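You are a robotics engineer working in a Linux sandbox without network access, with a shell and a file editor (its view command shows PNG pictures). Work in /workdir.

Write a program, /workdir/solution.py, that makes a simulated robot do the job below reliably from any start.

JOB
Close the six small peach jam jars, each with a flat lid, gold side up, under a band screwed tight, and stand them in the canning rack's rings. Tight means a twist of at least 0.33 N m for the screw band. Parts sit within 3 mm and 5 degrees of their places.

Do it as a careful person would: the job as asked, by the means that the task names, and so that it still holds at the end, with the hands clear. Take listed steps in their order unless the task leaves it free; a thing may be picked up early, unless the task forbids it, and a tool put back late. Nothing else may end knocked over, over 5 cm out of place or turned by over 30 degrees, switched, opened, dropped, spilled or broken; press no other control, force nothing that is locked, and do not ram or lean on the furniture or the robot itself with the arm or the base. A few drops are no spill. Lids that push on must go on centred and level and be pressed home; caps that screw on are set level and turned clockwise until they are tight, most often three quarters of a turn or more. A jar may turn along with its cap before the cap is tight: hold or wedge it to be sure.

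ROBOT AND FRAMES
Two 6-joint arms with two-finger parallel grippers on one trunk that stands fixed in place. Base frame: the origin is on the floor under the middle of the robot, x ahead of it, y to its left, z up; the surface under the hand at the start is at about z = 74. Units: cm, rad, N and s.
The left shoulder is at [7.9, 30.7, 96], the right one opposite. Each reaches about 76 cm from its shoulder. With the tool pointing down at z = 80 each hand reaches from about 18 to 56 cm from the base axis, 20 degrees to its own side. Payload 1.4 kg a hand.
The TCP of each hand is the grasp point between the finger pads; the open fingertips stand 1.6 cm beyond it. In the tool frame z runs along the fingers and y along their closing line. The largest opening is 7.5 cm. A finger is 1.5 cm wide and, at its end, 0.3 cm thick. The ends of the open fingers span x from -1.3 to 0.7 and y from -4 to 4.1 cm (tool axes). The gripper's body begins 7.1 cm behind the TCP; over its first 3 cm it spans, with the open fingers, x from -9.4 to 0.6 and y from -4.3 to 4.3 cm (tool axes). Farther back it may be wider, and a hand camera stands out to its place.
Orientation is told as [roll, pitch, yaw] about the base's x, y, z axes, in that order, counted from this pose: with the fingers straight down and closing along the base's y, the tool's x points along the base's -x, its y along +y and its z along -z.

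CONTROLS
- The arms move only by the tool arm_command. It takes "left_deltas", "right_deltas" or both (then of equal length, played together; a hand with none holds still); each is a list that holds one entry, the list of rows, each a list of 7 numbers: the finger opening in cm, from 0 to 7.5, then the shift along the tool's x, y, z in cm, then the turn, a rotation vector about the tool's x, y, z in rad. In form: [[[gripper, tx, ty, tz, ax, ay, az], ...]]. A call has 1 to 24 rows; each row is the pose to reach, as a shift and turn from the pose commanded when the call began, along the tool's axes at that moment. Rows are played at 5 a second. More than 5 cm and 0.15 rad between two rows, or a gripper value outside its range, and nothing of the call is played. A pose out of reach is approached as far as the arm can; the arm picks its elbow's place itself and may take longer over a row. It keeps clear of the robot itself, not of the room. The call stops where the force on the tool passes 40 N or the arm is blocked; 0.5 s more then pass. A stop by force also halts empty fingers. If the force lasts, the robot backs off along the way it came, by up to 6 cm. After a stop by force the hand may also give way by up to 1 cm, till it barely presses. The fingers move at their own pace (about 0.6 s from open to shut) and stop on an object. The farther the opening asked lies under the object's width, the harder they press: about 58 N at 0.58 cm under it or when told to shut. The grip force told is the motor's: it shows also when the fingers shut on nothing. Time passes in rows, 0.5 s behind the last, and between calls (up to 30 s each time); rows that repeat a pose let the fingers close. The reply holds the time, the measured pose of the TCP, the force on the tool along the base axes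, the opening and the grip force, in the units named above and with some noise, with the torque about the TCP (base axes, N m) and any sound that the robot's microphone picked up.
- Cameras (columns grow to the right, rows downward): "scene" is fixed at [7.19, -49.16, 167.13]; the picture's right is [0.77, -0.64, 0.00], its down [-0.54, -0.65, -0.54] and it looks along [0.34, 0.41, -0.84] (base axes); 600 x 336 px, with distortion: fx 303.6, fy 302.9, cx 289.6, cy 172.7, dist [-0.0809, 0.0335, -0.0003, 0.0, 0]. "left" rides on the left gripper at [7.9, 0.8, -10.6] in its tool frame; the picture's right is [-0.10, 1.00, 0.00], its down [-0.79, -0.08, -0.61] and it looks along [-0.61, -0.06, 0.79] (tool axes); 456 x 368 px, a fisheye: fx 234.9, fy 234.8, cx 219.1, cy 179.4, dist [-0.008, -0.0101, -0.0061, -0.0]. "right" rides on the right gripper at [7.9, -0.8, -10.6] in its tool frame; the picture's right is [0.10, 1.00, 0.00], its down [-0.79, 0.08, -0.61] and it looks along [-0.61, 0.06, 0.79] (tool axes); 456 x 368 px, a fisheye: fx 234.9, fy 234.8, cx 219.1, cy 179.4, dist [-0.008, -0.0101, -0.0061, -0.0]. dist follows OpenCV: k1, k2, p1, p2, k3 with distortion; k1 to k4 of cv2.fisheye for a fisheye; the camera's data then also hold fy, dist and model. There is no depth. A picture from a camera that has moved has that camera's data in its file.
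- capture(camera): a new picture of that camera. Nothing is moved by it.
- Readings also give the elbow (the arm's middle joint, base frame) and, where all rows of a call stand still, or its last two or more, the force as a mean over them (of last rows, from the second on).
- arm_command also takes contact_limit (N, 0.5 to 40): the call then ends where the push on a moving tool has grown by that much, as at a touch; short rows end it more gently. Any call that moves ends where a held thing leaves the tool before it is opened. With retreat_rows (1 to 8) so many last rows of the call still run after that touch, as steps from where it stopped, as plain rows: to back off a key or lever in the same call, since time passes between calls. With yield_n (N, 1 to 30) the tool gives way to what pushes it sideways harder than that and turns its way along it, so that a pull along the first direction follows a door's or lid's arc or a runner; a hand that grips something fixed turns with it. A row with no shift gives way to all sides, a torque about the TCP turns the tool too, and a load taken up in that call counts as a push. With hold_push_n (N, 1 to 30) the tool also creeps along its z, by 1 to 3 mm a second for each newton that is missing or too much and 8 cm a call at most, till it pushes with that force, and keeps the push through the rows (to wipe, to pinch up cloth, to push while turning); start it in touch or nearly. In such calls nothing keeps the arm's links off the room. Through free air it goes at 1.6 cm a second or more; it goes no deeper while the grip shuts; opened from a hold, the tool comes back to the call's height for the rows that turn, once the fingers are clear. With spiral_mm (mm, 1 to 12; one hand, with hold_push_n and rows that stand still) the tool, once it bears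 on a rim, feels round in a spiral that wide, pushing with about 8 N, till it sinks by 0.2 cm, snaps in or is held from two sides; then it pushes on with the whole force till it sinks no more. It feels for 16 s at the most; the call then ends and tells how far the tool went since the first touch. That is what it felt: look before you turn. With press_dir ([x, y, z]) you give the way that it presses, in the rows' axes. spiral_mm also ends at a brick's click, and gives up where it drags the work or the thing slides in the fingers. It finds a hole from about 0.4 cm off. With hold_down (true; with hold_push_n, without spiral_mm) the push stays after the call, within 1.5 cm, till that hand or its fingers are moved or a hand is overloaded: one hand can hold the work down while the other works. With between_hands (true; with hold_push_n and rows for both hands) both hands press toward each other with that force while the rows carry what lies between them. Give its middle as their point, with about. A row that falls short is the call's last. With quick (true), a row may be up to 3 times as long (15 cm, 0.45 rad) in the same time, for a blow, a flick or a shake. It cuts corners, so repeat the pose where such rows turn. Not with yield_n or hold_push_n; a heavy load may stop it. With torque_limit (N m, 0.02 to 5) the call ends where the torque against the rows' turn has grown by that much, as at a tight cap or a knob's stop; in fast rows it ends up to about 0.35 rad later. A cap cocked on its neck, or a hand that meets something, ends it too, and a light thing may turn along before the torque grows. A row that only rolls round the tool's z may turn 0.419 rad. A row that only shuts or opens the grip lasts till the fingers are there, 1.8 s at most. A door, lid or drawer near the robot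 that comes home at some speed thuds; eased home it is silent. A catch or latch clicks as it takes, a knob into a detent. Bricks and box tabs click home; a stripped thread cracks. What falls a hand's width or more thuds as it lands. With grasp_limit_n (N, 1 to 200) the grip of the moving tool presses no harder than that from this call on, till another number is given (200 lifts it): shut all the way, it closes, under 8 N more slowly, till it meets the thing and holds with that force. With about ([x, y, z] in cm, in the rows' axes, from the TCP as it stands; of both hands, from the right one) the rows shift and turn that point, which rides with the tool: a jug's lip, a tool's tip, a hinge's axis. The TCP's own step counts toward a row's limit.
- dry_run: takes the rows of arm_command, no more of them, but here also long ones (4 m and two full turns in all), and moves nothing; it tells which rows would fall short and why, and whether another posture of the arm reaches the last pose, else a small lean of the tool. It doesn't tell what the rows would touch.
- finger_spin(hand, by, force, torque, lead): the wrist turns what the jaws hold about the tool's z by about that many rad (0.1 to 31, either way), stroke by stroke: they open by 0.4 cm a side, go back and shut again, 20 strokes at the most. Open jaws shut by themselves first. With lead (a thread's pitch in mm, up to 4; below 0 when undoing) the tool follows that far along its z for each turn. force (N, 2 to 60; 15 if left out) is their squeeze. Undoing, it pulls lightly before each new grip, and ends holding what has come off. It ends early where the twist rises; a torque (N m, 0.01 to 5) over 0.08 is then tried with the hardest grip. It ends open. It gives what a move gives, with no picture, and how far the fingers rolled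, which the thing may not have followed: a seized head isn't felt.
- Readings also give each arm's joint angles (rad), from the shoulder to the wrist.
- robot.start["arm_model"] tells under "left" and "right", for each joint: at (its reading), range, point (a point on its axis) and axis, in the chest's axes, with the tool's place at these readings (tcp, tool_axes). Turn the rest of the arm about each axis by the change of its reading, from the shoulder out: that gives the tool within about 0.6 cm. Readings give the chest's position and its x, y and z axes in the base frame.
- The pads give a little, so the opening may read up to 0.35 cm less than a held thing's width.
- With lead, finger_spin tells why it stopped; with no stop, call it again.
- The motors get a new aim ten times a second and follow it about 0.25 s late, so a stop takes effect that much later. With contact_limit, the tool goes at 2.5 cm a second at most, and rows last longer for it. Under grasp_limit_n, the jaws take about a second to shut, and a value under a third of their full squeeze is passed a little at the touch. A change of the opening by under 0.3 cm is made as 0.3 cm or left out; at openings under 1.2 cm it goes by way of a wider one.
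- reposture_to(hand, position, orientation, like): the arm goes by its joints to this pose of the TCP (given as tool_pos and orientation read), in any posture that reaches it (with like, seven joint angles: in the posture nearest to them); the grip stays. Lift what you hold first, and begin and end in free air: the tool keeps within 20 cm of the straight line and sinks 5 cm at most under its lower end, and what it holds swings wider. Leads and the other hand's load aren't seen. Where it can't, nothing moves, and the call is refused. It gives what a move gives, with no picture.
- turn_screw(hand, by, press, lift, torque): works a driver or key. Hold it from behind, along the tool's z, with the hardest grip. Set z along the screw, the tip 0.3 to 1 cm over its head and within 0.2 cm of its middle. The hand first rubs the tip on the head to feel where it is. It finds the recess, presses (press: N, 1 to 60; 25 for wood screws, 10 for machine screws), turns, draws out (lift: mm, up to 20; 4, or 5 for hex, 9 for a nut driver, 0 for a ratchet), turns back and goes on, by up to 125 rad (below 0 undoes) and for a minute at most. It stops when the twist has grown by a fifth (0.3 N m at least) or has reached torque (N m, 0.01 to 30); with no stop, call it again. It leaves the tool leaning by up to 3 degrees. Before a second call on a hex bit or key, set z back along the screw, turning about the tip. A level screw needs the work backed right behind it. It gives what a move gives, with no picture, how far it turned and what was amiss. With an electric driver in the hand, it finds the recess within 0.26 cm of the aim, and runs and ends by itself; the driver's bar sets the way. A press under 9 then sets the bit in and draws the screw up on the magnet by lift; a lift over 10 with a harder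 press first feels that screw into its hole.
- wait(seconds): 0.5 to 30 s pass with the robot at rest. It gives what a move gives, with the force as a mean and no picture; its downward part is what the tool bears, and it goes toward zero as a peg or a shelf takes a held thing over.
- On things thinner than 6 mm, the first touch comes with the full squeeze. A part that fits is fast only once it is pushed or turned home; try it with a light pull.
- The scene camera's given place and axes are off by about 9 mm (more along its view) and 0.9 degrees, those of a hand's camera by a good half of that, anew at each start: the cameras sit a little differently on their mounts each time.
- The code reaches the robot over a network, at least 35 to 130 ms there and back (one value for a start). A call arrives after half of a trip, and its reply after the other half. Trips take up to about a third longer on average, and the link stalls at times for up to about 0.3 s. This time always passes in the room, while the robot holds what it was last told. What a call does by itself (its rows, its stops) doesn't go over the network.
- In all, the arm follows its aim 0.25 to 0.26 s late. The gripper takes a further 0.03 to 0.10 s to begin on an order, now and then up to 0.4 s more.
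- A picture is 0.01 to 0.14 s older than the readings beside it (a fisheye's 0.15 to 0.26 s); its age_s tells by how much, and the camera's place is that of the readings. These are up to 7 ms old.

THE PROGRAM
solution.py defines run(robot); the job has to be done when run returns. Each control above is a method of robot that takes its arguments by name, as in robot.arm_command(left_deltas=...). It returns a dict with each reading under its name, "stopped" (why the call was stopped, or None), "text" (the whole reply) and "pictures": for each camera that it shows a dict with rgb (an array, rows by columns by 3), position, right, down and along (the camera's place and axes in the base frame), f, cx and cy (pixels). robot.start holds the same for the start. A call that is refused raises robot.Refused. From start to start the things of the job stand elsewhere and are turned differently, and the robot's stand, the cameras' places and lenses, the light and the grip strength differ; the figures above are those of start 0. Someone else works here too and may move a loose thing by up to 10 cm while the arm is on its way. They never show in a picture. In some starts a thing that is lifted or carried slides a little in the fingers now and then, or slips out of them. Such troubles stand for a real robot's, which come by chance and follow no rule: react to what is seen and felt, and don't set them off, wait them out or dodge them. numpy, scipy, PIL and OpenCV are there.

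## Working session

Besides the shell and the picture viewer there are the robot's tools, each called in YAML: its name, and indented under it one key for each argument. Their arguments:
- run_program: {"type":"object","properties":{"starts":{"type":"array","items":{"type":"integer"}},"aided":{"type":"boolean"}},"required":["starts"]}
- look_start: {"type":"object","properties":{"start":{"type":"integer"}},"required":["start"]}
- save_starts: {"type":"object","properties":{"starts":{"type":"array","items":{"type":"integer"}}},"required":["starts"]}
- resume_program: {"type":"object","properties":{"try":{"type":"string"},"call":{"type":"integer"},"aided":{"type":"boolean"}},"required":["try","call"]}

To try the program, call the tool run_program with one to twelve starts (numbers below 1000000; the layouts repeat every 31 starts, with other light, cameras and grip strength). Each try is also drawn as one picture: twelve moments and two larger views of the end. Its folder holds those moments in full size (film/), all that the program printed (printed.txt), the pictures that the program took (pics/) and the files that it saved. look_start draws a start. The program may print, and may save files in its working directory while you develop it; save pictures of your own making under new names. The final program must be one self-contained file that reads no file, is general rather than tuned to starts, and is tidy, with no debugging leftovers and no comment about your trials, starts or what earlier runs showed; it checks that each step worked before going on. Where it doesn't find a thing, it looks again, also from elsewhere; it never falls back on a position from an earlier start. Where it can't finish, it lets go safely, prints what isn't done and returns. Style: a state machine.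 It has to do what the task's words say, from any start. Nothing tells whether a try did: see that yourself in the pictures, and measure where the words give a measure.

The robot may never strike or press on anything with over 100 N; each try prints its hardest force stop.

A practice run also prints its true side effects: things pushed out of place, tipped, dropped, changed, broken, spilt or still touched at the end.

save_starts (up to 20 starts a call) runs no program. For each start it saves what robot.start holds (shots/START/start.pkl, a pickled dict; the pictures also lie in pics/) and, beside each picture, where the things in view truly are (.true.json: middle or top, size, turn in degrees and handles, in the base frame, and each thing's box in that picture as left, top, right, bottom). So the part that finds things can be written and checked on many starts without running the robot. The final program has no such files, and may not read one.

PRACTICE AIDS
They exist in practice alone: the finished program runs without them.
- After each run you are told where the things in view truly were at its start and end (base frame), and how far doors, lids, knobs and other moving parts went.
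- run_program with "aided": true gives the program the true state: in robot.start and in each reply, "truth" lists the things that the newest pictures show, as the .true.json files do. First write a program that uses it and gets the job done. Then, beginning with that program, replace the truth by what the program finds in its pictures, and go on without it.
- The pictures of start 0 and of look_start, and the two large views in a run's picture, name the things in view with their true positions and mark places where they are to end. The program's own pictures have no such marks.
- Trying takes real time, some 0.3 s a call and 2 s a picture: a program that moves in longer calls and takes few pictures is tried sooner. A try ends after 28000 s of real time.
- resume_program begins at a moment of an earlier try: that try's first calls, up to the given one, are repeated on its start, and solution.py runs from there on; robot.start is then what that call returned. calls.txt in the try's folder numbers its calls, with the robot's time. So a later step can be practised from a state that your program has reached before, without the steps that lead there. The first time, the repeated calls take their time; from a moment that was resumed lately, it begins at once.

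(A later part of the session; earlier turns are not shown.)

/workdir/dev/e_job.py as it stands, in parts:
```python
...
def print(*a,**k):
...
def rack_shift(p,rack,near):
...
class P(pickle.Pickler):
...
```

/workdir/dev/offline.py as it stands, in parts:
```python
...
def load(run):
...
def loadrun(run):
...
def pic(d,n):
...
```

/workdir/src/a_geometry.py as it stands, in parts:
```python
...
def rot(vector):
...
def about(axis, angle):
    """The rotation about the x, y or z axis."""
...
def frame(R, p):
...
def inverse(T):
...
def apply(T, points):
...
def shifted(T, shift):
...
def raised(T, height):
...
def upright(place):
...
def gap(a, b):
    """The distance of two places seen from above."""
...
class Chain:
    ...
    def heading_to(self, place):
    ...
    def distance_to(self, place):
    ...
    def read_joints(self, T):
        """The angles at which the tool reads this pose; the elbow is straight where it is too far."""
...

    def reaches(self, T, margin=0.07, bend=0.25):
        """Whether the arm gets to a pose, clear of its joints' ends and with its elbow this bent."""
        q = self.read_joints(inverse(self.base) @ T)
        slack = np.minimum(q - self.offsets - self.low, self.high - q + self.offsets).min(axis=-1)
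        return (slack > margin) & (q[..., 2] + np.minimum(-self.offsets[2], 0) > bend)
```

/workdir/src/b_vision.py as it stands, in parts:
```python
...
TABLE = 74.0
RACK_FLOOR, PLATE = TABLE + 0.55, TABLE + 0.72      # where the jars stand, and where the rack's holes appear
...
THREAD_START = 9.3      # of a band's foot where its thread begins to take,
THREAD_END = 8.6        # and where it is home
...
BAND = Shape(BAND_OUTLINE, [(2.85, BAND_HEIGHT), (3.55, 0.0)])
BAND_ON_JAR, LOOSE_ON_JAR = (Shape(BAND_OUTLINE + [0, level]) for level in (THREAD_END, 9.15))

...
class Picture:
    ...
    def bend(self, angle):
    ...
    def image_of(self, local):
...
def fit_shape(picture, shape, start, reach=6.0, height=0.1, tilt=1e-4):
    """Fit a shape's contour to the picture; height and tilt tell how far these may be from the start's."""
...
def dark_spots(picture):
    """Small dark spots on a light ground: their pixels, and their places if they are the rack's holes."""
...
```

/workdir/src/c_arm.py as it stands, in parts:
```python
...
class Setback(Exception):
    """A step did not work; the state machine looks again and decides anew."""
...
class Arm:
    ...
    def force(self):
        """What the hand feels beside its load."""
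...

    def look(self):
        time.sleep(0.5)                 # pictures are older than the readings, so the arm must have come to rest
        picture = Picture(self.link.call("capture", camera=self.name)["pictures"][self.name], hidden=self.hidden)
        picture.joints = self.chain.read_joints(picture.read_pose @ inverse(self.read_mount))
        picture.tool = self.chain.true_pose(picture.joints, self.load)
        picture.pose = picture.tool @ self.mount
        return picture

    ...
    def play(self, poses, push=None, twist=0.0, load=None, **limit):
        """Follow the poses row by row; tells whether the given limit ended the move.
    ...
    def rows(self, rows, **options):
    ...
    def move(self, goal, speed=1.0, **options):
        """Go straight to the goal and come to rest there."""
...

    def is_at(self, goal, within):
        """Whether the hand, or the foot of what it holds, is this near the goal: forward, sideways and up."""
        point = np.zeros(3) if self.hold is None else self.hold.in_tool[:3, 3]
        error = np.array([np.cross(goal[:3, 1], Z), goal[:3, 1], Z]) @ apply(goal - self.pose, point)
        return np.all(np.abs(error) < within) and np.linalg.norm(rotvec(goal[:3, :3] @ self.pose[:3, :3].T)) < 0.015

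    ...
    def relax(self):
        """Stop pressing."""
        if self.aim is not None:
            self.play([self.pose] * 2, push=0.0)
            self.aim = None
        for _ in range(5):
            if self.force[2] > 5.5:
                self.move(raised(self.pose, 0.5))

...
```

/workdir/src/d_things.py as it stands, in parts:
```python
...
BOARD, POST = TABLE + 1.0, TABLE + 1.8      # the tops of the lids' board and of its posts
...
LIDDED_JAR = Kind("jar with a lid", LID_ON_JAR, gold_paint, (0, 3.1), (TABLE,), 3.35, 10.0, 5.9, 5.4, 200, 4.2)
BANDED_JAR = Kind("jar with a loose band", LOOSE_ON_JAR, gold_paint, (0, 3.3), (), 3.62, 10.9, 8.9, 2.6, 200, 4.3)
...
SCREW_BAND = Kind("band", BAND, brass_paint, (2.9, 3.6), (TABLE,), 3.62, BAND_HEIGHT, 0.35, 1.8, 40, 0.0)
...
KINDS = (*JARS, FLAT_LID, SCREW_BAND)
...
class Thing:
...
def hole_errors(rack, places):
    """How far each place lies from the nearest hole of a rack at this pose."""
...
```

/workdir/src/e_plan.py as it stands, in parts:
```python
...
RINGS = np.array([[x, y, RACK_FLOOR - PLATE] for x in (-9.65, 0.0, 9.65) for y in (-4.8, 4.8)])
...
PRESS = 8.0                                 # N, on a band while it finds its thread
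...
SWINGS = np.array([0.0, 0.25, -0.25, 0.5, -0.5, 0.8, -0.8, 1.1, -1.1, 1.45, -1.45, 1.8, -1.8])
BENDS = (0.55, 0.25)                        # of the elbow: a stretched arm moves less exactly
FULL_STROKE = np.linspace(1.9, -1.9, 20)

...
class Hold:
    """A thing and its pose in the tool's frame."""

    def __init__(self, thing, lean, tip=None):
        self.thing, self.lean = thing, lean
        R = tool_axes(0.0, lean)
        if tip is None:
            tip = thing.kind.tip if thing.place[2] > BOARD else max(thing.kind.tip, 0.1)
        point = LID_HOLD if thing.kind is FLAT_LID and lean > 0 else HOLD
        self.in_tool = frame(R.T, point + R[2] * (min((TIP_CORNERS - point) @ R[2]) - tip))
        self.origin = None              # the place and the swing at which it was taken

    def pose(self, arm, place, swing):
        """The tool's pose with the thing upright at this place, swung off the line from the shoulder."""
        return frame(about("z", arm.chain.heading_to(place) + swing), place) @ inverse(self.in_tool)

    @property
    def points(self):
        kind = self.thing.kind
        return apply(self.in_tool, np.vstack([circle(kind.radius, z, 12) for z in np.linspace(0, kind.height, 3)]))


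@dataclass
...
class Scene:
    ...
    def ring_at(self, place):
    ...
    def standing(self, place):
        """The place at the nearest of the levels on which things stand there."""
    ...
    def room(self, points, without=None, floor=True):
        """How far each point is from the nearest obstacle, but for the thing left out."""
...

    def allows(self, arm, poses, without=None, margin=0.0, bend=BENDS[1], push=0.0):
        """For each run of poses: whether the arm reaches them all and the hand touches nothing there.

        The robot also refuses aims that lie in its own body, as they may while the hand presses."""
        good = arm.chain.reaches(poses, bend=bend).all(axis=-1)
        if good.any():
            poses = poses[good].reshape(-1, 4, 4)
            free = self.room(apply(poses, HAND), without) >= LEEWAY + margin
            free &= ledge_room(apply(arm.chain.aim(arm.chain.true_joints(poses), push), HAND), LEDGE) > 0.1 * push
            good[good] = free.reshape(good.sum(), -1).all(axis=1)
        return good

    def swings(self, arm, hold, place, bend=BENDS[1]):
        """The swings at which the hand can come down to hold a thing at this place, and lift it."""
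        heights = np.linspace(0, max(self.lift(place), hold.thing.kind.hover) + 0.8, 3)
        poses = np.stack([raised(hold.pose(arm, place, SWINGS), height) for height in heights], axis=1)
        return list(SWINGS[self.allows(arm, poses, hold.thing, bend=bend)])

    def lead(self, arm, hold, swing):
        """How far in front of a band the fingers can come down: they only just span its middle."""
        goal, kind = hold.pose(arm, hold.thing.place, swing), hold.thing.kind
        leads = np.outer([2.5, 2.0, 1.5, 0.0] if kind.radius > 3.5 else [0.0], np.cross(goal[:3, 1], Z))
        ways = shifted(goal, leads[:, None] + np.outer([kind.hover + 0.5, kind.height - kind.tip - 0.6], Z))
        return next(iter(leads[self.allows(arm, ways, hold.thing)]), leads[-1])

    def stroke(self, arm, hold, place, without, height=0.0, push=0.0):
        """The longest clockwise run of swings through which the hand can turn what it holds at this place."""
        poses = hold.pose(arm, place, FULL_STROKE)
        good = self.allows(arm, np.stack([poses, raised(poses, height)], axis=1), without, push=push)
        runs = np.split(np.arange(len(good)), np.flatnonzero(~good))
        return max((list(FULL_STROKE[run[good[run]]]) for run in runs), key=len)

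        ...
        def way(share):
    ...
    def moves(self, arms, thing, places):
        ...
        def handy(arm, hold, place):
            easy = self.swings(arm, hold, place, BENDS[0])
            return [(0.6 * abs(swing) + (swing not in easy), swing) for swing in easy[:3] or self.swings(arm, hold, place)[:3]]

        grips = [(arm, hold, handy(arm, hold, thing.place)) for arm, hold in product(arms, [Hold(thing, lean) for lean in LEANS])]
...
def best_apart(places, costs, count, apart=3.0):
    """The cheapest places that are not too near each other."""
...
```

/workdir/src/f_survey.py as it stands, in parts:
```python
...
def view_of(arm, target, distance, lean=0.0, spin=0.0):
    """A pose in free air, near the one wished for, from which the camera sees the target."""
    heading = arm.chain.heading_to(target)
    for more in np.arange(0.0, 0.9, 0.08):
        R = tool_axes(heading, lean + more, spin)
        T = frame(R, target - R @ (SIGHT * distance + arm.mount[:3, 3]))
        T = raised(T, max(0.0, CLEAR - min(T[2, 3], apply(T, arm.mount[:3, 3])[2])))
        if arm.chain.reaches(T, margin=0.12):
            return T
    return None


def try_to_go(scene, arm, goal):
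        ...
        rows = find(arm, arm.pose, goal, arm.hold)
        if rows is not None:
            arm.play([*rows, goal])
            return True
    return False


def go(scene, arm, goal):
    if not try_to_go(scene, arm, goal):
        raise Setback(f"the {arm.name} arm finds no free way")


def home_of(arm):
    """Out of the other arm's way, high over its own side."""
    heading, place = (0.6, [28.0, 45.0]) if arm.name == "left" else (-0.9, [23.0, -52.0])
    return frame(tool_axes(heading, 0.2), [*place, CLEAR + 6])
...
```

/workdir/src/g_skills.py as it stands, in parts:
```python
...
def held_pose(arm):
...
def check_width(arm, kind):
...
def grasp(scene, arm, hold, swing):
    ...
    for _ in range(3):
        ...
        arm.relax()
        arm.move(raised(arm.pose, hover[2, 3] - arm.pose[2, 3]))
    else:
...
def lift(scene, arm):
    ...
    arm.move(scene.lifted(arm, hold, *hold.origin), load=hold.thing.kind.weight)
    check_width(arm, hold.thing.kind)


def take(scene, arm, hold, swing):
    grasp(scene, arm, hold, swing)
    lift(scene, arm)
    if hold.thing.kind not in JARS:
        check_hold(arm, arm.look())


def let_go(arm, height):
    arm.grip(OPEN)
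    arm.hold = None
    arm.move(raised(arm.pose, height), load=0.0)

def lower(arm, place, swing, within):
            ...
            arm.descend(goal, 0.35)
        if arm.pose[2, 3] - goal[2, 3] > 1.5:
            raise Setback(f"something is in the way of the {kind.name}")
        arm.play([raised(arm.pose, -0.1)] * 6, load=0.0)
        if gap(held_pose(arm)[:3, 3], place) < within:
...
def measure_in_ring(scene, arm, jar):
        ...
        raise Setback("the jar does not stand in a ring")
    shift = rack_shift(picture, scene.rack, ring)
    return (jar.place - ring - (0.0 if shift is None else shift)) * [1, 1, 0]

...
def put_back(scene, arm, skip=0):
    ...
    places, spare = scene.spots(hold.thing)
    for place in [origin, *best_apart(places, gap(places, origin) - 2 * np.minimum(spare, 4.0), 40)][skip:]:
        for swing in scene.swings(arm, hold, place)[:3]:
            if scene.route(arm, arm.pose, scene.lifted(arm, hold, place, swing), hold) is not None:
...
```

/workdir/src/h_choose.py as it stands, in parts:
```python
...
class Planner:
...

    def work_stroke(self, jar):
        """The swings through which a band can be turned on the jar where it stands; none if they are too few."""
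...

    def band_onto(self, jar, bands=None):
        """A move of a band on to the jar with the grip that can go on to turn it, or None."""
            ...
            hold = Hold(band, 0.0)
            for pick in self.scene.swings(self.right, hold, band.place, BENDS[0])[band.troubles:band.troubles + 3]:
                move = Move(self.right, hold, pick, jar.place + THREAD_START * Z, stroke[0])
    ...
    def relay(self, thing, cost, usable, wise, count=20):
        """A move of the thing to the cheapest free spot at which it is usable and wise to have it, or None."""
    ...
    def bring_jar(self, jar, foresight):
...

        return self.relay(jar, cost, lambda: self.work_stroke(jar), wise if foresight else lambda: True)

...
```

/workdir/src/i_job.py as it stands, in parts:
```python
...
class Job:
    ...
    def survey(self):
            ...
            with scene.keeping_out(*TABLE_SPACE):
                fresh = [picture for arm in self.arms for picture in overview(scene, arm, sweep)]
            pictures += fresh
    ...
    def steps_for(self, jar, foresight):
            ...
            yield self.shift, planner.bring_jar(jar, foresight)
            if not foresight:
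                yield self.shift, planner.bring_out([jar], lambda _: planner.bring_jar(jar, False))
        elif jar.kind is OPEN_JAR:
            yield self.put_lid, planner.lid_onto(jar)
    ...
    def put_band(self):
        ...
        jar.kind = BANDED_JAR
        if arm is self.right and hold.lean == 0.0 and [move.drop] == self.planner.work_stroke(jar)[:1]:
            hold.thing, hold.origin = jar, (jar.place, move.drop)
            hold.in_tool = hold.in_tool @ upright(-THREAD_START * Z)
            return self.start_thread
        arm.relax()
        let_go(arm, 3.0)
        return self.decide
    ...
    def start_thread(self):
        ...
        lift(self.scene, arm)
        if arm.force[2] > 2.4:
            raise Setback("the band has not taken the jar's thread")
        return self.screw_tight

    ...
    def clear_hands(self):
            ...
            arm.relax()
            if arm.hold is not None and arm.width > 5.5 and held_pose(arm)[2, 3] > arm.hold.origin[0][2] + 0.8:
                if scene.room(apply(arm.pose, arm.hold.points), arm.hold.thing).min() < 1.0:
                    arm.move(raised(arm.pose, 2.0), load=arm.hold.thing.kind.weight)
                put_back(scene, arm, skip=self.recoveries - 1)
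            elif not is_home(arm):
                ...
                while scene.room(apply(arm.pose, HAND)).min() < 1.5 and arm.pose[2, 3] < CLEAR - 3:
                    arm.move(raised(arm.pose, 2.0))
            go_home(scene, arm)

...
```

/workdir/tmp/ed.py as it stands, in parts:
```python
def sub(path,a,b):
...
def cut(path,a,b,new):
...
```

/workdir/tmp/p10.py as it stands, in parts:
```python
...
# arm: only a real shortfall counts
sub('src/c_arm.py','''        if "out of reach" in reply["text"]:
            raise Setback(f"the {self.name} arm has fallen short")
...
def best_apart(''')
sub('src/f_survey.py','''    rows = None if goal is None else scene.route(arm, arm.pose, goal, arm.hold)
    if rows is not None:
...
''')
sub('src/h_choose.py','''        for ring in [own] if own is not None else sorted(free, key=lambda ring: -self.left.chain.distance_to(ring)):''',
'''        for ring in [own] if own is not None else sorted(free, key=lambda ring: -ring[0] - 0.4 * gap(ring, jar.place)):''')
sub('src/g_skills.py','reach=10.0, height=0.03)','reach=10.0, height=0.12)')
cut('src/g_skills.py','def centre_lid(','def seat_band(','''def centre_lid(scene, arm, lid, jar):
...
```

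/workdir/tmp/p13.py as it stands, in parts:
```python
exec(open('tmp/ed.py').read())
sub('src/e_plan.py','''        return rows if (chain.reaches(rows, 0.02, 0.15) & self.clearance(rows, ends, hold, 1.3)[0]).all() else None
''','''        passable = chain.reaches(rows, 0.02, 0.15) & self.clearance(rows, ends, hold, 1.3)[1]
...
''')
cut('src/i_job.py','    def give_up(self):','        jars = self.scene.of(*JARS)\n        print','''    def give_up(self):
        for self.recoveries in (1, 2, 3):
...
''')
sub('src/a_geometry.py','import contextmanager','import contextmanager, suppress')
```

```bash
cd /workdir; cat tmp/ed.py; cat > tmp/final.py <<'E'
# final.py runs: jars' offsets from the rings by the last truth in the pictures
exec(open('dev/offline.py').read())
for run in sys.argv[1:]:
    d=loadrun(run); P=[p for p in d['pics'] if p[6]]; seen={}; rack=None
    for p in P[-14:]:
        for t in p[6]:
            if 'rack' in t['name']: rack=t
    if rack is None: print(run,'no rack'); continue
    best=None
    jars=[]
    for p in P[::-1][:14]:
        for t in p[6]:
            if 'jam jar' in t['name'] and all(gap(np.array(t['centre']),j)>3 for j in jars): jars.append(np.array(t['centre']))
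    out=[]
    for dy in (-.5,0,.5):
        rings=apply(frame(rot([0,0,np.radians(rack['yaw']+dy)]),rack['centre']),RINGS)
        out.append([min(gap(r,j) for r in rings) for j in jars])
    out=np.array(out); print(run,np.sort(out[1])[::-1],'worst case %.2f'%out.max())
E
python3 tmp/final.py 028_start{3,4,6,8,11,14,18} 027_start{2,5}
```

```text
def sub(path,a,b):
    path='/workdir/'+path; s=open(path).read(); assert s.count(a)==1,(path,a,s.count(a)); open(path,'w').write(s.replace(a,b))
def cut(path,a,b,new):
    path='/workdir/'+path; s=open(path).read(); assert s.count(a)==1,(path,a,s.count(a)); i=s.index(a); j=s.index(b,i+1) if b else len(s); open(path,'w').write(s[:i]+new+s[j:])
028_start3 [0.21 0.18 0.18 0.1  0.05 0.  ] worst case 0.30
028_start4 [0.29 0.21 0.19 0.09 0.05 0.02] worst case 0.38
028_start6 [0.21 0.19 0.18 0.14 0.11 0.04] worst case 0.27
028_start8 [0.23 0.23 0.22 0.17 0.15 0.13] worst case 0.32
028_start11 [0.11 0.11 0.1  0.09 0.09 0.09] worst case 0.19
028_start14 [0.27 0.21 0.21 0.17 0.12 0.04] worst case 0.33
028_start18 [33.47 25.46 15.76  0.21  0.15  0.14  0.05] worst case 33.50
027_start2 [0.26 0.21 0.16 0.13 0.09 0.07] worst case 0.36
027_start5 [0.19 0.15 0.12 0.1  0.07 0.07] worst case 0.23
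```

```bash
cd /workdir; cat > tmp/offs.py <<'E'
import re,sys,numpy as np
np.set_printoptions(precision=2,suppress=True,linewidth=200)
A=[]
for run in sys.argv[1:]:
    L=open(f'runs/{run}/trace.txt').read().split('\n'); rows=[]; arm=None
    for i,l in enumerate(L):
        m=re.match(r'\d+ STAND_IN_RACK (\w+).* lean ([-\d.]+)',l)
        if m: arm=m.group(1)[0]
        m=re.search(r'(\d+) OFF \[(.*?)\] true-est \[(.*?)\]',l)
        if m:
            o,t=(np.array(m.group(k).split(),float)[:2] for k in (2,3)); rows.append((arm,o,t,'None' in L[i-1])); A.append([arm=='l',*o,*t])
    print(run,' '.join(f"{a}{'!' if n else ''}{np.hypot(*o):.2f}/{np.hypot(*t):.2f}" for a,o,t,n in rows),'bias',np.mean([t-o for _,o,t,_ in rows],0),'sd',np.std([t-o for _,o,t,_ in rows],0))
A=np.array(A)
for l in (1,0):
    B=A[A[:,0]==l]; print(l,len(B),'mean err',(B[:,3:]-B[:,1:3]).mean(0),'sd',(B[:,3:]-B[:,1:3]).std(0),'true mean',B[:,3:].mean(0),'sd',B[:,3:].std(0))
E
python3 tmp/offs.py 028_start{3,4,6,7,8,10,11,14,18} 027_start{2,5,3}; grep -n "def dark_spots" -A32 src/b_vision.py; python3 - <<'E'
import pickle
d=pickle.load(open('/workdir/runs/028_start4/log.pkl','rb'))
print([t for t in d['pics'][-3][6] if 'rack' in t['name']])
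E
```

```text
028_start3 l0.21/0.25 l0.09/0.18 l0.07/0.00 r0.26/0.34 r0.11/0.21 l0.09/0.18 l0.05/0.10 r0.17/0.25 r0.21/0.21 r0.02/0.05 bias [-0.05  0.04] sd [0.05 0.07]
028_start4 l0.06/0.29 l0.41/0.60 l0.12/0.05 l0.25/0.35 l0.12/0.19 l0.16/0.01 l0.16/0.22 l0.03/0.09 bias [-0.1  0.1] sd [0.07 0.03]
028_start6 l0.09/0.18 l0.08/0.11 l0.02/0.11 l0.08/0.14 l0.16/0.21 l0.04/0.04 bias [-0.09  0.01] sd [0.06 0.07]
028_start7 l0.09/0.11 r0.11/0.10 bias [-0.04 -0.05] sd [0.01 0.06]
028_start8 l0.13/0.15 r0.28/0.36 r0.25/0.46 r0.16/0.23 r0.02/0.13 r0.11/0.22 l0.11/0.23 r0.09/0.17 bias [-0.1  -0.08] sd [0.05 0.09]
028_start10 l0.13/0.35 l0.21/0.41 bias [-0.12  0.17] sd [0.02 0.  ]
028_start11 l0.02/0.10 l0.25/0.39 l0.08/0.10 l0.11/0.09 l0.09/0.09 l0.19/0.22 l0.11/0.10 l0.18/0.13 l0.09/0.09 bias [-0.07 -0.02] sd [0.06 0.03]
028_start14 l0.10/0.17 l0.06/0.12 l0.13/0.21 l0.11/0.26 l0.15/0.21 l0.04/0.04 bias [-0.05  0.06] sd [0.06 0.04]
028_start18 l0.03/0.05 l0.37/0.36 l0.10/0.14 l0.11/0.21 l0.37/0.46 l0.10/0.15 bias [-0.02  0.04] sd [0.04 0.04]
027_start2 l0.16/0.26 l0.02/0.13 l0.04/0.06 l0.07/0.09 l0.31/0.26 l0.18/0.19 l0.12/0.16 l0.08/0.21 bias [-0.02  0.01] sd [0.06 0.08]
027_start5 r0.08/0.16 l0.11/0.12 r0.07/0.08 l0.05/0.08 l0.05/0.10 l0.14/0.18 bias [-0.07 -0.01] sd [0.04 0.06]
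027_start3 r0.01/0.21 l0.19/0.14 l0.10/0.14 l0.18/0.32 l0.09/0.27 r0.21/0.21 r0.03/0.25 l0.10/0.36 bias [-0.    0.17] sd [0.11 0.11]
1 62 mean err [-0.05  0.05] sd [0.07 0.08] true mean [-0.06  0.11] sd [0.13 0.12]
0 17 mean err [-0.1  -0.03] sd [0.05 0.13] true mean [-0.14 -0.03] sd [0.11 0.15]
208:def dark_spots(picture):
209-    """Small dark spots on a light ground: their pixels, and their places if they are the rack's holes."""
210-    grey = cv2.GaussianBlur(picture.bright, (0, 0), 0.35)
211-    ground = cv2.morphologyEx(grey, cv2.MORPH_CLOSE, cv2.getStructuringElement(cv2.MORPH_ELLIPSE, (15, 15)))
212-    depth = (ground - grey) / (ground + 0.03)
213-    spots = []
214-    count, labels, boxes, _ = cv2.connectedComponentsWithStats(((depth > 0.27) & (ground > 0.35) & picture.clear).astype(np.uint8))
215-    for i in range(1, count):
216-        x, y, w, h, area = boxes[i]
217-        if 3 <= area <= 170 and area >= 0.5 * w * h and max(w, h) <= min(17, 3 * min(w, h)) and min(x, y) >= 2:
218-            window = np.s_[y - 2:y + h + 2, x - 2:x + w + 2]
219-            own = cv2.dilate((labels[window] == i).astype(np.uint8), np.ones((3, 3), np.uint8))
220-            m = cv2.moments(np.clip(depth[window] - 0.14, 0, 0.3) * own)
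221-            spots.append((x - 2 + m["m10"] / m["m00"], y - 2 + m["m01"] / m["m00"]))
222-    pixels = np.array(spots).reshape(-1, 2)
223-    places = picture.on_plane(pixels, PLATE)
224-    return pixels[np.isfinite(places[:, 0])], places[np.isfinite(places[:, 0])]
225-
226-
227-def find_holes(picture):
228-    """The rack's holes in view: their pixels, their whole-numbered places in the grid, and the grid's turn."""
229-    pixels, places = dark_spots(picture)
230-    places = places[:, :2]
231-    if len(places) < 20:
232-        return None
233-    distances, nearest = cKDTree(places).query(places, 5)
234-    arms = places[nearest[:, 1:]] - places[:, None]
235-    phase = np.exp(4j * np.arctan2(arms[..., 1], arms[..., 0])).mean(axis=1)
236-    squareness = np.abs(phase) - np.abs(distances[:, 1:] / HOLE_PITCH - 1).max(axis=1)
237-    best = None
238-    for seed in np.argsort(-squareness)[:6]:
239-        if squareness[seed] < 0.55:
240-            break
[{'name': 'canning rack', 'centre': [52.5, 9.8, 75.6], 'size': [31.8, 18.4, 3.2], 'yaw': -93.0, 'tilt': 0, 'foot_top_z': [74.0, 77.2]}]
```

```bash
cd /workdir; cat > tmp/t61.py <<'E'
exec(open('dev/offline.py').read())
def rack_of(d):
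    import io
    class U(pickle.Unpickler):
        def persistent_load(s,p): return KINDS[p[1]] if p[0]=='k' else None if p[0]=='a' else globals()[p[1]]
    n=max(d['chk']); return U(io.BytesIO(d['chk'][n][1])).load()[0].rack
def pnp(p,rack,prior=(0.4,0.006)):
    pixels,places=dark_spots(p); err=hole_errors(rack,places); ok=np.linalg.norm(err,axis=1)<0.7
    if ok.sum()<6: return None,0,0
    med=np.median(err[ok],axis=0); ok&=np.linalg.norm(err-med,axis=1)<0.35
    if ok.sum()<6: return None,0,0
    holes=(places-err)[ok]; pixels=pixels[ok]
    def moved(x): return p.pose@frame(rot(x[3:]),x[:3])
    pr=np.repeat(prior,3)
    f=least_squares(lambda x:np.r_[(p.image_of(apply(inverse(moved(x)),holes))-pixels).ravel()/0.2,x/pr],np.zeros(6),loss='soft_l1',x_scale=pr)
    return moved(f.x),ok.sum(),np.degrees(f.x[3:])
rows=[]
for run in sys.argv[1:]:
    d=loadrun(run); rack=rack_of(d); rings=apply(rack,RINGS)
    for n,name,who,pose,tool,width,truth in d['pics']:
        if not truth or who not in('locate','overview') or width<7.4: continue
        R=[t for t in truth if 'rack' in t['name']]
        if not R: continue
        Mr=apply(d['M'],R[0]['centre'])-rack[:3,3]
        J=[(apply(d['M'],t['centre'])-Mr) for t in truth if 'jam jar' in t['name']]
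        J=[(k,j) for j in J for k,r in enumerate(rings) if gap(r,j)<1 and gap(j,pose[:3,3])<22]
        if not J: continue
        p=pic(d,n); own=p.pose; T,cnt,ang=pnp(p,rack)
        if T is None: continue
        for k,j in J:
            start=upright(np.r_[j[:2],RACK_FLOOR]); p.pose=own
            f0=fit_shape(p,BAND_ON_JAR,start,8.,0.15); s=rack_shift(p,rack,rings[k])
            p.pose=T; f1=fit_shape(p,BAND_ON_JAR,start,8.,0.15); f2=fit_shape(p,BAND_ON_JAR,start,8.,0.01)
            if s is None or min(f0.support,f1.support,f2.support)<0.65 or f0.seen<0.9: continue
            ray=(j+5*Z-T[:3,3])
            rows.append((run,n,name,who,k,cnt,ray,(j-rings[k])[:2],(f0.place-s-rings[k])[:2],(f1.place-rings[k])[:2],(f2.place-rings[k])[:2],f1.place[2]-RACK_FLOOR,ang))
pickle.dump(rows,open('tmp/t61.pkl','wb'))
E
time python3 tmp/t61.py 028_start{3,4,6,7,8,10,11,14,18} 027_start{2,5,3}; cat > tmp/t62.py <<'E'
import pickle,numpy as np
np.set_printoptions(precision=3,suppress=True,linewidth=200)
R=pickle.load(open('tmp/t61.pkl','rb'))
for who in('locate','overview'):
  S=[r for r in R if r[3]==who]; ray=np.array([r[6] for r in S]); t=np.array([r[7] for r in S]); u=ray[:,:2]/-ray[:,2:]
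  print(who,len(S),'holes',np.percentile([r[5] for r in S],[5,50,95]),'tan',np.percentile(np.linalg.norm(u,axis=1),[5,50,95]),'dz',np.mean([r[11] for r in S]),np.std([r[11] for r in S]),'ang',np.mean([r[12] for r in S],0),np.std([r[12] for r in S],0))
  for k,name in((8,'old'),(9,'pnp'),(10,'pnp fixed z')):
    e=np.array([r[k] for r in S])-t; h=(e*u).sum()/(u*u).sum(); e2=e-h*u
    # remove per-run mean + yaw
    e3=[]
    for run in {r[0] for r in S}:
        i=[j for j,r in enumerate(S) if r[0]==run]; e3+=list(e2[i]-e2[i].mean(0))
    print('  ',name,'mean',e.mean(0),'sd',e.std(0),'height',round(h,3),'left',e2.mean(0),e2.std(0),'within run',np.std(e3,0))
E
python3 tmp/t62.py
```

```text
locate 187 holes [16.3 39.  62.8] tan [0.407 0.753 1.163] dz -0.05568241439051883 0.047559566472017936 ang [ 0.002  0.072 -0.08 ] [0.121 0.153 0.135]
   old mean [ 0.08  -0.005] sd [0.084 0.105] height 0.149 left [-0.011 -0.007] [0.074 0.074] within run [0.066 0.059]
   pnp mean [0.073 0.005] sd [0.085 0.094] height 0.136 left [-0.011  0.003] [0.074 0.068] within run [0.066 0.054]
   pnp fixed z mean [0.027 0.003] sd [0.072 0.081] height 0.069 left [-0.015  0.002] [0.069 0.069] within run [0.061 0.055]
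overview 68 holes [13.   29.   76.95] tan [0.363 0.612 0.841] dz -0.03565932911197285 0.041693496246416724 ang [ 0.063  0.11  -0.3  ] [0.178 0.161 0.145]
   old mean [ 0.041 -0.056] sd [0.078 0.081] height 0.127 left [-0.007 -0.028] [0.076 0.065] within run [0.067 0.055]
   pnp mean [ 0.049 -0.022] sd [0.086 0.092] height 0.141 left [-0.004  0.009] [0.078 0.066] within run [0.066 0.054]
   pnp fixed z mean [ 0.029 -0.015] sd [0.08 0.08] height 0.095 left [-0.007  0.006] [0.078 0.063] within run [0.066 0.053]
real	0m21.300s
user	0m21.033s
sys	0m0.381s
```

```bash
cd /workdir; cat > tmp/e70.py <<'E'
exec(open('/workdir/tmp/ed.py').read())
# --- geometry
sub('src/a_geometry.py','''    def reaches(self, T, margin=0.07, bend=0.25):
        """Whether the arm gets to a pose, clear of its joints' ends and with its elbow this bent."""
        q = self.read_joints(inverse(self.base) @ T)
        slack = np.minimum(q - self.offsets - self.low, self.high - q + self.offsets).min(axis=-1)
        return (slack > margin) & (q[..., 2] + np.minimum(-self.offsets[2], 0) > bend)
''','''    def bend(self, T):
        return self.read_joints(inverse(self.base) @ T)[..., 2]

    def reaches(self, T, margin=0.07, bend=0.25):
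        """Whether the arm gets to a pose, clear of its joints' ends and with its elbow this bent."""
        q = self.read_joints(inverse(self.base) @ T)
        slack = np.minimum(q - self.offsets - self.low, self.high - q + self.offsets).min(axis=-1)
        return (slack > margin) & (q[..., 2] + np.minimum(-self.offsets[2], 0) > bend)
''')
sub('src/b_vision.py','for level in (THREAD_END, 9.15))','for level in (8.67, 9.15))')
# --- arm
sub('src/c_arm.py','''    def look(self):''','''    @property
    def bears(self):
        """Whether the hand feels the weight of its load, if it has one."""
        return self.load == 0 or self.force[2] < 2.4

    def look(self):''')
sub('src/c_arm.py','''    def is_at(self, goal, within):''','''    def rise(self, height, **options):
        """Go up, and in toward the shoulder as far as a stretched arm needs to."""
        heading = about("z", self.chain.heading_to(self.pose[:3, 3]))[:, 0]
        goals = shifted(self.pose, height * Z - np.outer([0.0, 0.7, 1.4, 2.1], heading))
        self.move(next(iter(goals[self.chain.bend(goals) > 0.45]), goals[-1]), **options)

    def is_at(self, goal, within):''')
sub('src/c_arm.py','self.move(raised(self.pose, 0.5))','self.rise(0.5)')
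# --- plan
sub('src/e_plan.py','''BENDS = (0.55, 0.25)                        # of the elbow: a stretched arm moves less exactly
''','''LEAST_BEND, EASY_BEND = 0.4, 0.9            # of the elbow: a stretched arm moves and feels less exactly
''')
sub('src/e_plan.py','margin=0.0, bend=BENDS[1], push=0.0','margin=0.0, bend=LEAST_BEND, push=0.0')
sub('src/e_plan.py','def swings(self, arm, hold, place, bend=BENDS[1]):','def swings(self, arm, hold, place, bend=LEAST_BEND):')
sub('src/e_plan.py','''        """How far in front of a band the fingers can come down: they only just span its middle."""''','''        """How far in front of a band, or behind it, the fingers can come down: they only just span its middle."""''')
sub('src/e_plan.py','[2.5, 2.0, 1.5, 0.0]','[2.5, 2.0, -3.2, 1.5, 0.0]')
sub('src/e_plan.py','self.allows(arm, ways, hold.thing)]','self.allows(arm, ways, hold.thing, bend=0.55)]')
sub('src/e_plan.py','def stroke(self, arm, hold, place, without, height=0.0, push=0.0):','def stroke(self, arm, hold, place, without, height=0.0, **demands):')
sub('src/e_plan.py','axis=1), without, push=push)','axis=1), without, **demands)')
sub('src/e_plan.py','''            easy = self.swings(arm, hold, place, BENDS[0])
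            return [(0.6 * abs(swing) + (swing not in easy), swing) for swing in easy[:3] or self.swings(arm, hold, place)[:3]]
''','''            swings = np.array(self.swings(arm, hold, place))
            stretch = np.maximum(EASY_BEND - arm.chain.bend(raised(hold.pose(arm, place, swings), 4.0)), 0)
            return sorted(zip(0.6 * np.abs(swings) + 2.5 * stretch, swings))[:3]
''')
# --- survey
sub('src/f_survey.py','''    for more in np.arange(0.0, 0.9, 0.08):
''','''    for more in sorted(np.arange(-0.48, 0.9, 0.08), key=abs):
''')
sub('src/f_survey.py','''        if arm.chain.reaches(T, margin=0.12):
''','''        if arm.chain.reaches(T, margin=0.12) and arm.chain.bend(T) < 2.5 and arm.chain.distance_to(T[:3, 3]) > 21:
''')
sub('src/f_survey.py','''        if rows is not None:
            arm.play([*rows, goal])
            return True
    return False
''','''        if rows is not None:
            follow(arm, rows)
            return True
    return False


def follow(arm, rows):
    """Follow a way. Before a jar is raised over anything, make sure that it has not slid down on to the table."""
    low = (rows @ arm.hold.in_tool)[:, 2, 3] < TABLE + 3.0 if arm.load else np.ones(len(rows), bool)
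    for part in np.split(rows, np.flatnonzero(low[:-1] & ~low[1:] & (np.arange(1, len(rows)) > 4)) + 1):
        arm.play([*part, part[-1]])
        if not arm.bears:
            raise Setback("the jar has slid down in the fingers")
''')
# --- skills
sub('src/g_skills.py','''        arm.move(raised(arm.pose, hover[2, 3] - arm.pose[2, 3]))''','''        arm.rise(hover[2, 3] - arm.pose[2, 3])''')
sub('src/g_skills.py','''    check_width(arm, hold.thing.kind)


def take(''','''    check_width(arm, hold.thing.kind)
    if arm.bears:
        return
    if hold.thing.kind is not BANDED_JAR:
        raise Setback("the jar has slid down in the fingers")
    jar, (place, swing) = hold.thing, hold.origin
    jar.kind, hold.thing = LIDDED_JAR, Thing(SCREW_BAND, place + THREAD_START * Z)
    hold.in_tool, hold.origin = hold.in_tool @ upright(THREAD_START * Z), (hold.thing.place, swing)
    scene.things.append(hold.thing)
    arm.rise(1.0, load=0.0)
    raise Setback("the band has not taken the jar's thread")


def take(''')
sub('src/g_skills.py','''    arm.move(raised(arm.pose, height), load=0.0)''','''    arm.rise(height, load=0.0)''')
sub('src/g_skills.py','''        if arm.pose[2, 3] - goal[2, 3] > 1.5:
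            raise Setback(f"something is in the way of the {kind.name}")
''','''        if arm.pose[2, 3] - goal[2, 3] > hold.slid + 1.2:
            hold.slid = arm.pose[2, 3] - goal[2, 3]
            arm.rise(1.5)
            raise Setback(f"something is in the way of the {kind.name}, or it has slid in the fingers")
''')
sub('src/e_plan.py','''        self.origin = None              # the place and the swing at which it was taken
''','''        self.origin = None              # the place and the swing at which it was taken
        self.slid = 0.0                 # how much lower it may hang
''')
sub('src/g_skills.py','''    shift = rack_shift(picture, scene.rack, ring)
    return (jar.place - ring''','''    place = fit_shape(picture, jar.kind.shape, upright(scene.standing(jar.place)), height=0.01).place
    shift = rack_shift(picture, scene.rack, ring)
    return (place - ring''')
sub('src/g_skills.py','''        arm.relax()
        arm.move(raised(arm.pose, 2.5))''','''        arm.relax()
        arm.rise(2.5)''')
sub('src/g_skills.py','''    for place in [origin, *best_apart(places, gap(places, origin) - 2 * np.minimum(spare, 4.0), 40)][skip:]:
''','''    own = [] if hold.thing.kind is SCREW_BAND and origin[2] > BOARD else [origin]
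    for place in [*own, *best_apart(places, gap(places, origin) - 2 * np.minimum(spare, 4.0), 40)][skip:]:
''')
# --- planner
cut('src/h_choose.py','    def work_stroke','    def band_onto','''    def work_stroke(self, jar, margin=0.0):
        """The swings through which a band can be turned on the jar where it stands; none if they are too few."""
        if self.scene.ring_at(jar.place) is not None or self.right.chain.distance_to(jar.place) > 44:
            return []
        hold = Hold(Thing(SCREW_BAND, jar.place), 0.0)
        stroke = self.scene.stroke(self.right, hold, jar.place + THREAD_END * Z, jar, 3.5, push=PRESS, margin=margin)
        return stroke if len(stroke) >= (6 if jar.kind is BANDED_JAR else 14) else []

''')
sub('src/h_choose.py','band.place, BENDS[0])','band.place, 0.55)')
sub('src/h_choose.py','''        return self.relay(jar, cost, lambda: self.work_stroke(jar), wise if foresight else lambda: True)''','''        if not foresight:
            return self.relay(jar, cost, lambda: self.work_stroke(jar), lambda: True)
        return self.relay(jar, cost, lambda: self.work_stroke(jar, margin=0.6), wise)''')
# --- job
sub('src/i_job.py','''        if arm is self.right and hold.lean == 0.0 and [move.drop] == self.planner.work_stroke(jar)[:1]:
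''','''        if arm is self.right and hold.lean == 0.0 and move.drop in self.planner.work_stroke(jar)[:4]:
''')
sub('src/i_job.py','''        if arm.force[2] > 2.4:
            raise Setback("the band has not taken the jar's thread")
''','')
sub('src/i_job.py','''            if arm.hold is not None and arm.width > 5.5 and held_pose(arm)[2, 3] > arm.hold.origin[0][2] + 0.8:
                if scene.room(apply(arm.pose, arm.hold.points), arm.hold.thing).min() < 1.0:
                    arm.move(raised(arm.pose, 2.0), load=arm.hold.thing.kind.weight)
''','''            holds = arm.hold is not None and arm.width > 5.5 and arm.bears
            if holds and held_pose(arm)[2, 3] > arm.hold.origin[0][2] + 0.8:
                if scene.room(apply(arm.pose, arm.hold.points), arm.hold.thing).min() < 1.0:
                    arm.rise(2.0)
''')
sub('src/i_job.py','''                    arm.move(raised(arm.pose, 2.0))
''','''                    arm.rise(2.0)
''')
E
python3 tmp/e70.py; grep -n "BENDS" src/* dev/e_job.py tmp/plan_sim.py tmp/fake.py; cat tmp/plan_sim.py | head -70; sed -n '/^def frame/,/^class Chain/p' src/a_geometry.py
```

```text
exec(open('dev/offline.py').read())
lay=pickle.load(open('tmp/layouts.pkl','rb'))
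def job_of(s):
    c=pickle.load(open(f'cache/{s}.pkl','rb')); J=Job(FakeRobot(c['start']))
    for a in J.arms: a.chain.offsets,a.chain.base,a.mount,a.hidden=c[a.name]
    rack,M,T=truth_of(s); J.scene.rack,J.scene.ledge=rack,lay[s][1]
    th=[Thing(k,np.array([*p[:2],k.feet[0]])) for n,k in (('jar',OPEN_JAR),('lid',FLAT_LID)) for p in T[n]]+[Thing(SCREW_BAND,p) for n,p in lay[s][0] if n=='band']
    th+=[Thing(SCREW_BAND,np.array([*p[:2],TABLE])) for p in T['band'] if all(gap(p,t.place)>3 for t in th)]
    return J,J.scene.update([],th)
def simulate(s,verbose=False):
    J,ok=job_of(s); sc=J.scene; out=[]; t0=time.time(); J.surveyed=True
    def mv(m): return f'{m.arm.name[0]}{np.arccos(m.hold.in_tool[2,2]*-1):.2f} {m.hold.thing.place[0]:.0f},{m.hold.thing.place[1]:.0f}/{m.pick:g}>{m.place[0]:.0f},{m.place[1]:.0f}/{m.drop:g}'
    for i in range(60):
        J.surveyed=True; st=J.decide(); n=st.__name__; m=J.move
        if n in('finish','give_up'): out.append(n.upper()); break
        if n=='shift': out.append(('\n  J ' if m.hold.thing.kind in JARS else 'Bshift ' if m.hold.thing.kind is SCREW_BAND else 'Lshift ')+mv(m)); m.hold.thing.place=m.place
        if n=='put_lid': out.append('L '+mv(m).split(' ')[0]+f'/{m.drop:g}'); sc.things.remove(m.hold.thing); J.jar.kind=LIDDED_JAR
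        if n=='put_band':
            sc.things.remove(m.hold.thing); J.jar.kind=BANDED_JAR; out.append('B '+mv(m).split('>')[0]+f'/{m.drop:.1f}')
        if n=='regrip_band':
            J.right.hold=Hold(J.jar,0.0)
            try: p,sw,stroke=plan_meeting(sc,J.right,J.left,J.jar); out.append(f'T{len(J.planner.work_stroke(J.jar))} {p[0]:.0f},{p[1]:.0f},{p[2]:.0f}/{len(stroke)}')
            except Setback as e: out.append('NOMEET')
            J.right.hold=None; J.jar.kind=CLOSED_JAR
        if n=='stand_in_rack': out.append('R '+mv(m).split(' ')[0]+f'/{m.pick:g}/{m.drop:g}'); J.jar.place=m.place; J.jar.off=np.zeros(3)
    print(s,ok,'%.0fs'%(time.time()-t0),' | '.join(out) if verbose or out[-1]!='FINISH' or 'NOMEET' in out else f'FINISH {len(out)}',flush=True)
    return J
if __name__=='__main__':
    for s in map(int,sys.argv[2:]): simulate(s,sys.argv[1]=='v')
def frame(R, p):
    T = np.zeros(max(R.shape[:-2], np.shape(p)[:-1], key=len) + (4, 4))
    T[..., :3, :3], T[..., :3, 3], T[..., 3, 3] = R, p, 1.0
    return T


def inverse(T):
    return np.linalg.inv(T)


def apply(T, points):
    points = np.asarray(points, float)
    shift = T[..., None, :3, 3] if points.ndim > 1 else T[..., :3, 3]
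    return points @ T[..., :3, :3].swapaxes(-1, -2) + shift


def shifted(T, shift):
    return frame(T[..., :3, :3], T[..., :3, 3] + shift)


def raised(T, height):
    return shifted(T, np.multiply.outer(height, Z))


def upright(place):
    return frame(np.eye(3), place)


def turned(T, R):
    """T turned where it is."""
    return frame(R @ T[:3, :3], T[:3, 3])


def tool_axes(heading, lean=0.0, spin=0.0):
    """The tool pointing down, leant forward towards heading and spun clockwise about its own axis."""
    return about("z", heading) @ about("y", -lean) @ TOOL_DOWN @ about("z", spin)


def between(A, B, share):
    turn = np.multiply.outer(share, rotvec(B[:3, :3] @ A[:3, :3].T))
    return frame(Rotation.from_rotvec(turn).as_matrix() @ A[:3, :3], A[:3, 3] + np.multiply.outer(share, (B - A)[:3, 3]))


def gap(a, b):
    """The distance of two places seen from above."""
    step = np.subtract(a, b)
    return np.hypot(step[..., 0], step[..., 1])


def ramp(values, low, high):
    return np.clip((values - low) / (high - low), 0, 1)


def circle(radius, z, count=72):
    a = np.arange(count) * 2 * np.pi / count
    return np.c_[radius * np.cos(a), radius * np.sin(a), np.full(count, z)]


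# ---------------------------------------------------------------- kinematics

JOINTS = [0, 1, 3, 4, 5, 6]
SAG = np.radians([0.0, 0.035, 0.03, 0.3, 0.0, 0.0])             # give of the links, per N m
STIFFNESS = np.array([80.0, 80.0, 80.0, 10.0, 10.0, 10.0])      # of the motors, N m per rad
PINCH = np.array([-0.3, 0.0, 1.2])                              # between the fingertips, in the tool's frame
WEIGHTS = np.array([11.0, 9.0, 4.0, 7.0])                       # N, at the elbow, the wrist, its centre and the hand
BORNE = np.array([[0] * 4, [1] * 4, [0, 1, 1, 1], [0, 0, 1, 1], [0] * 4, [0] * 4])     # by which joints


class Chain:
```

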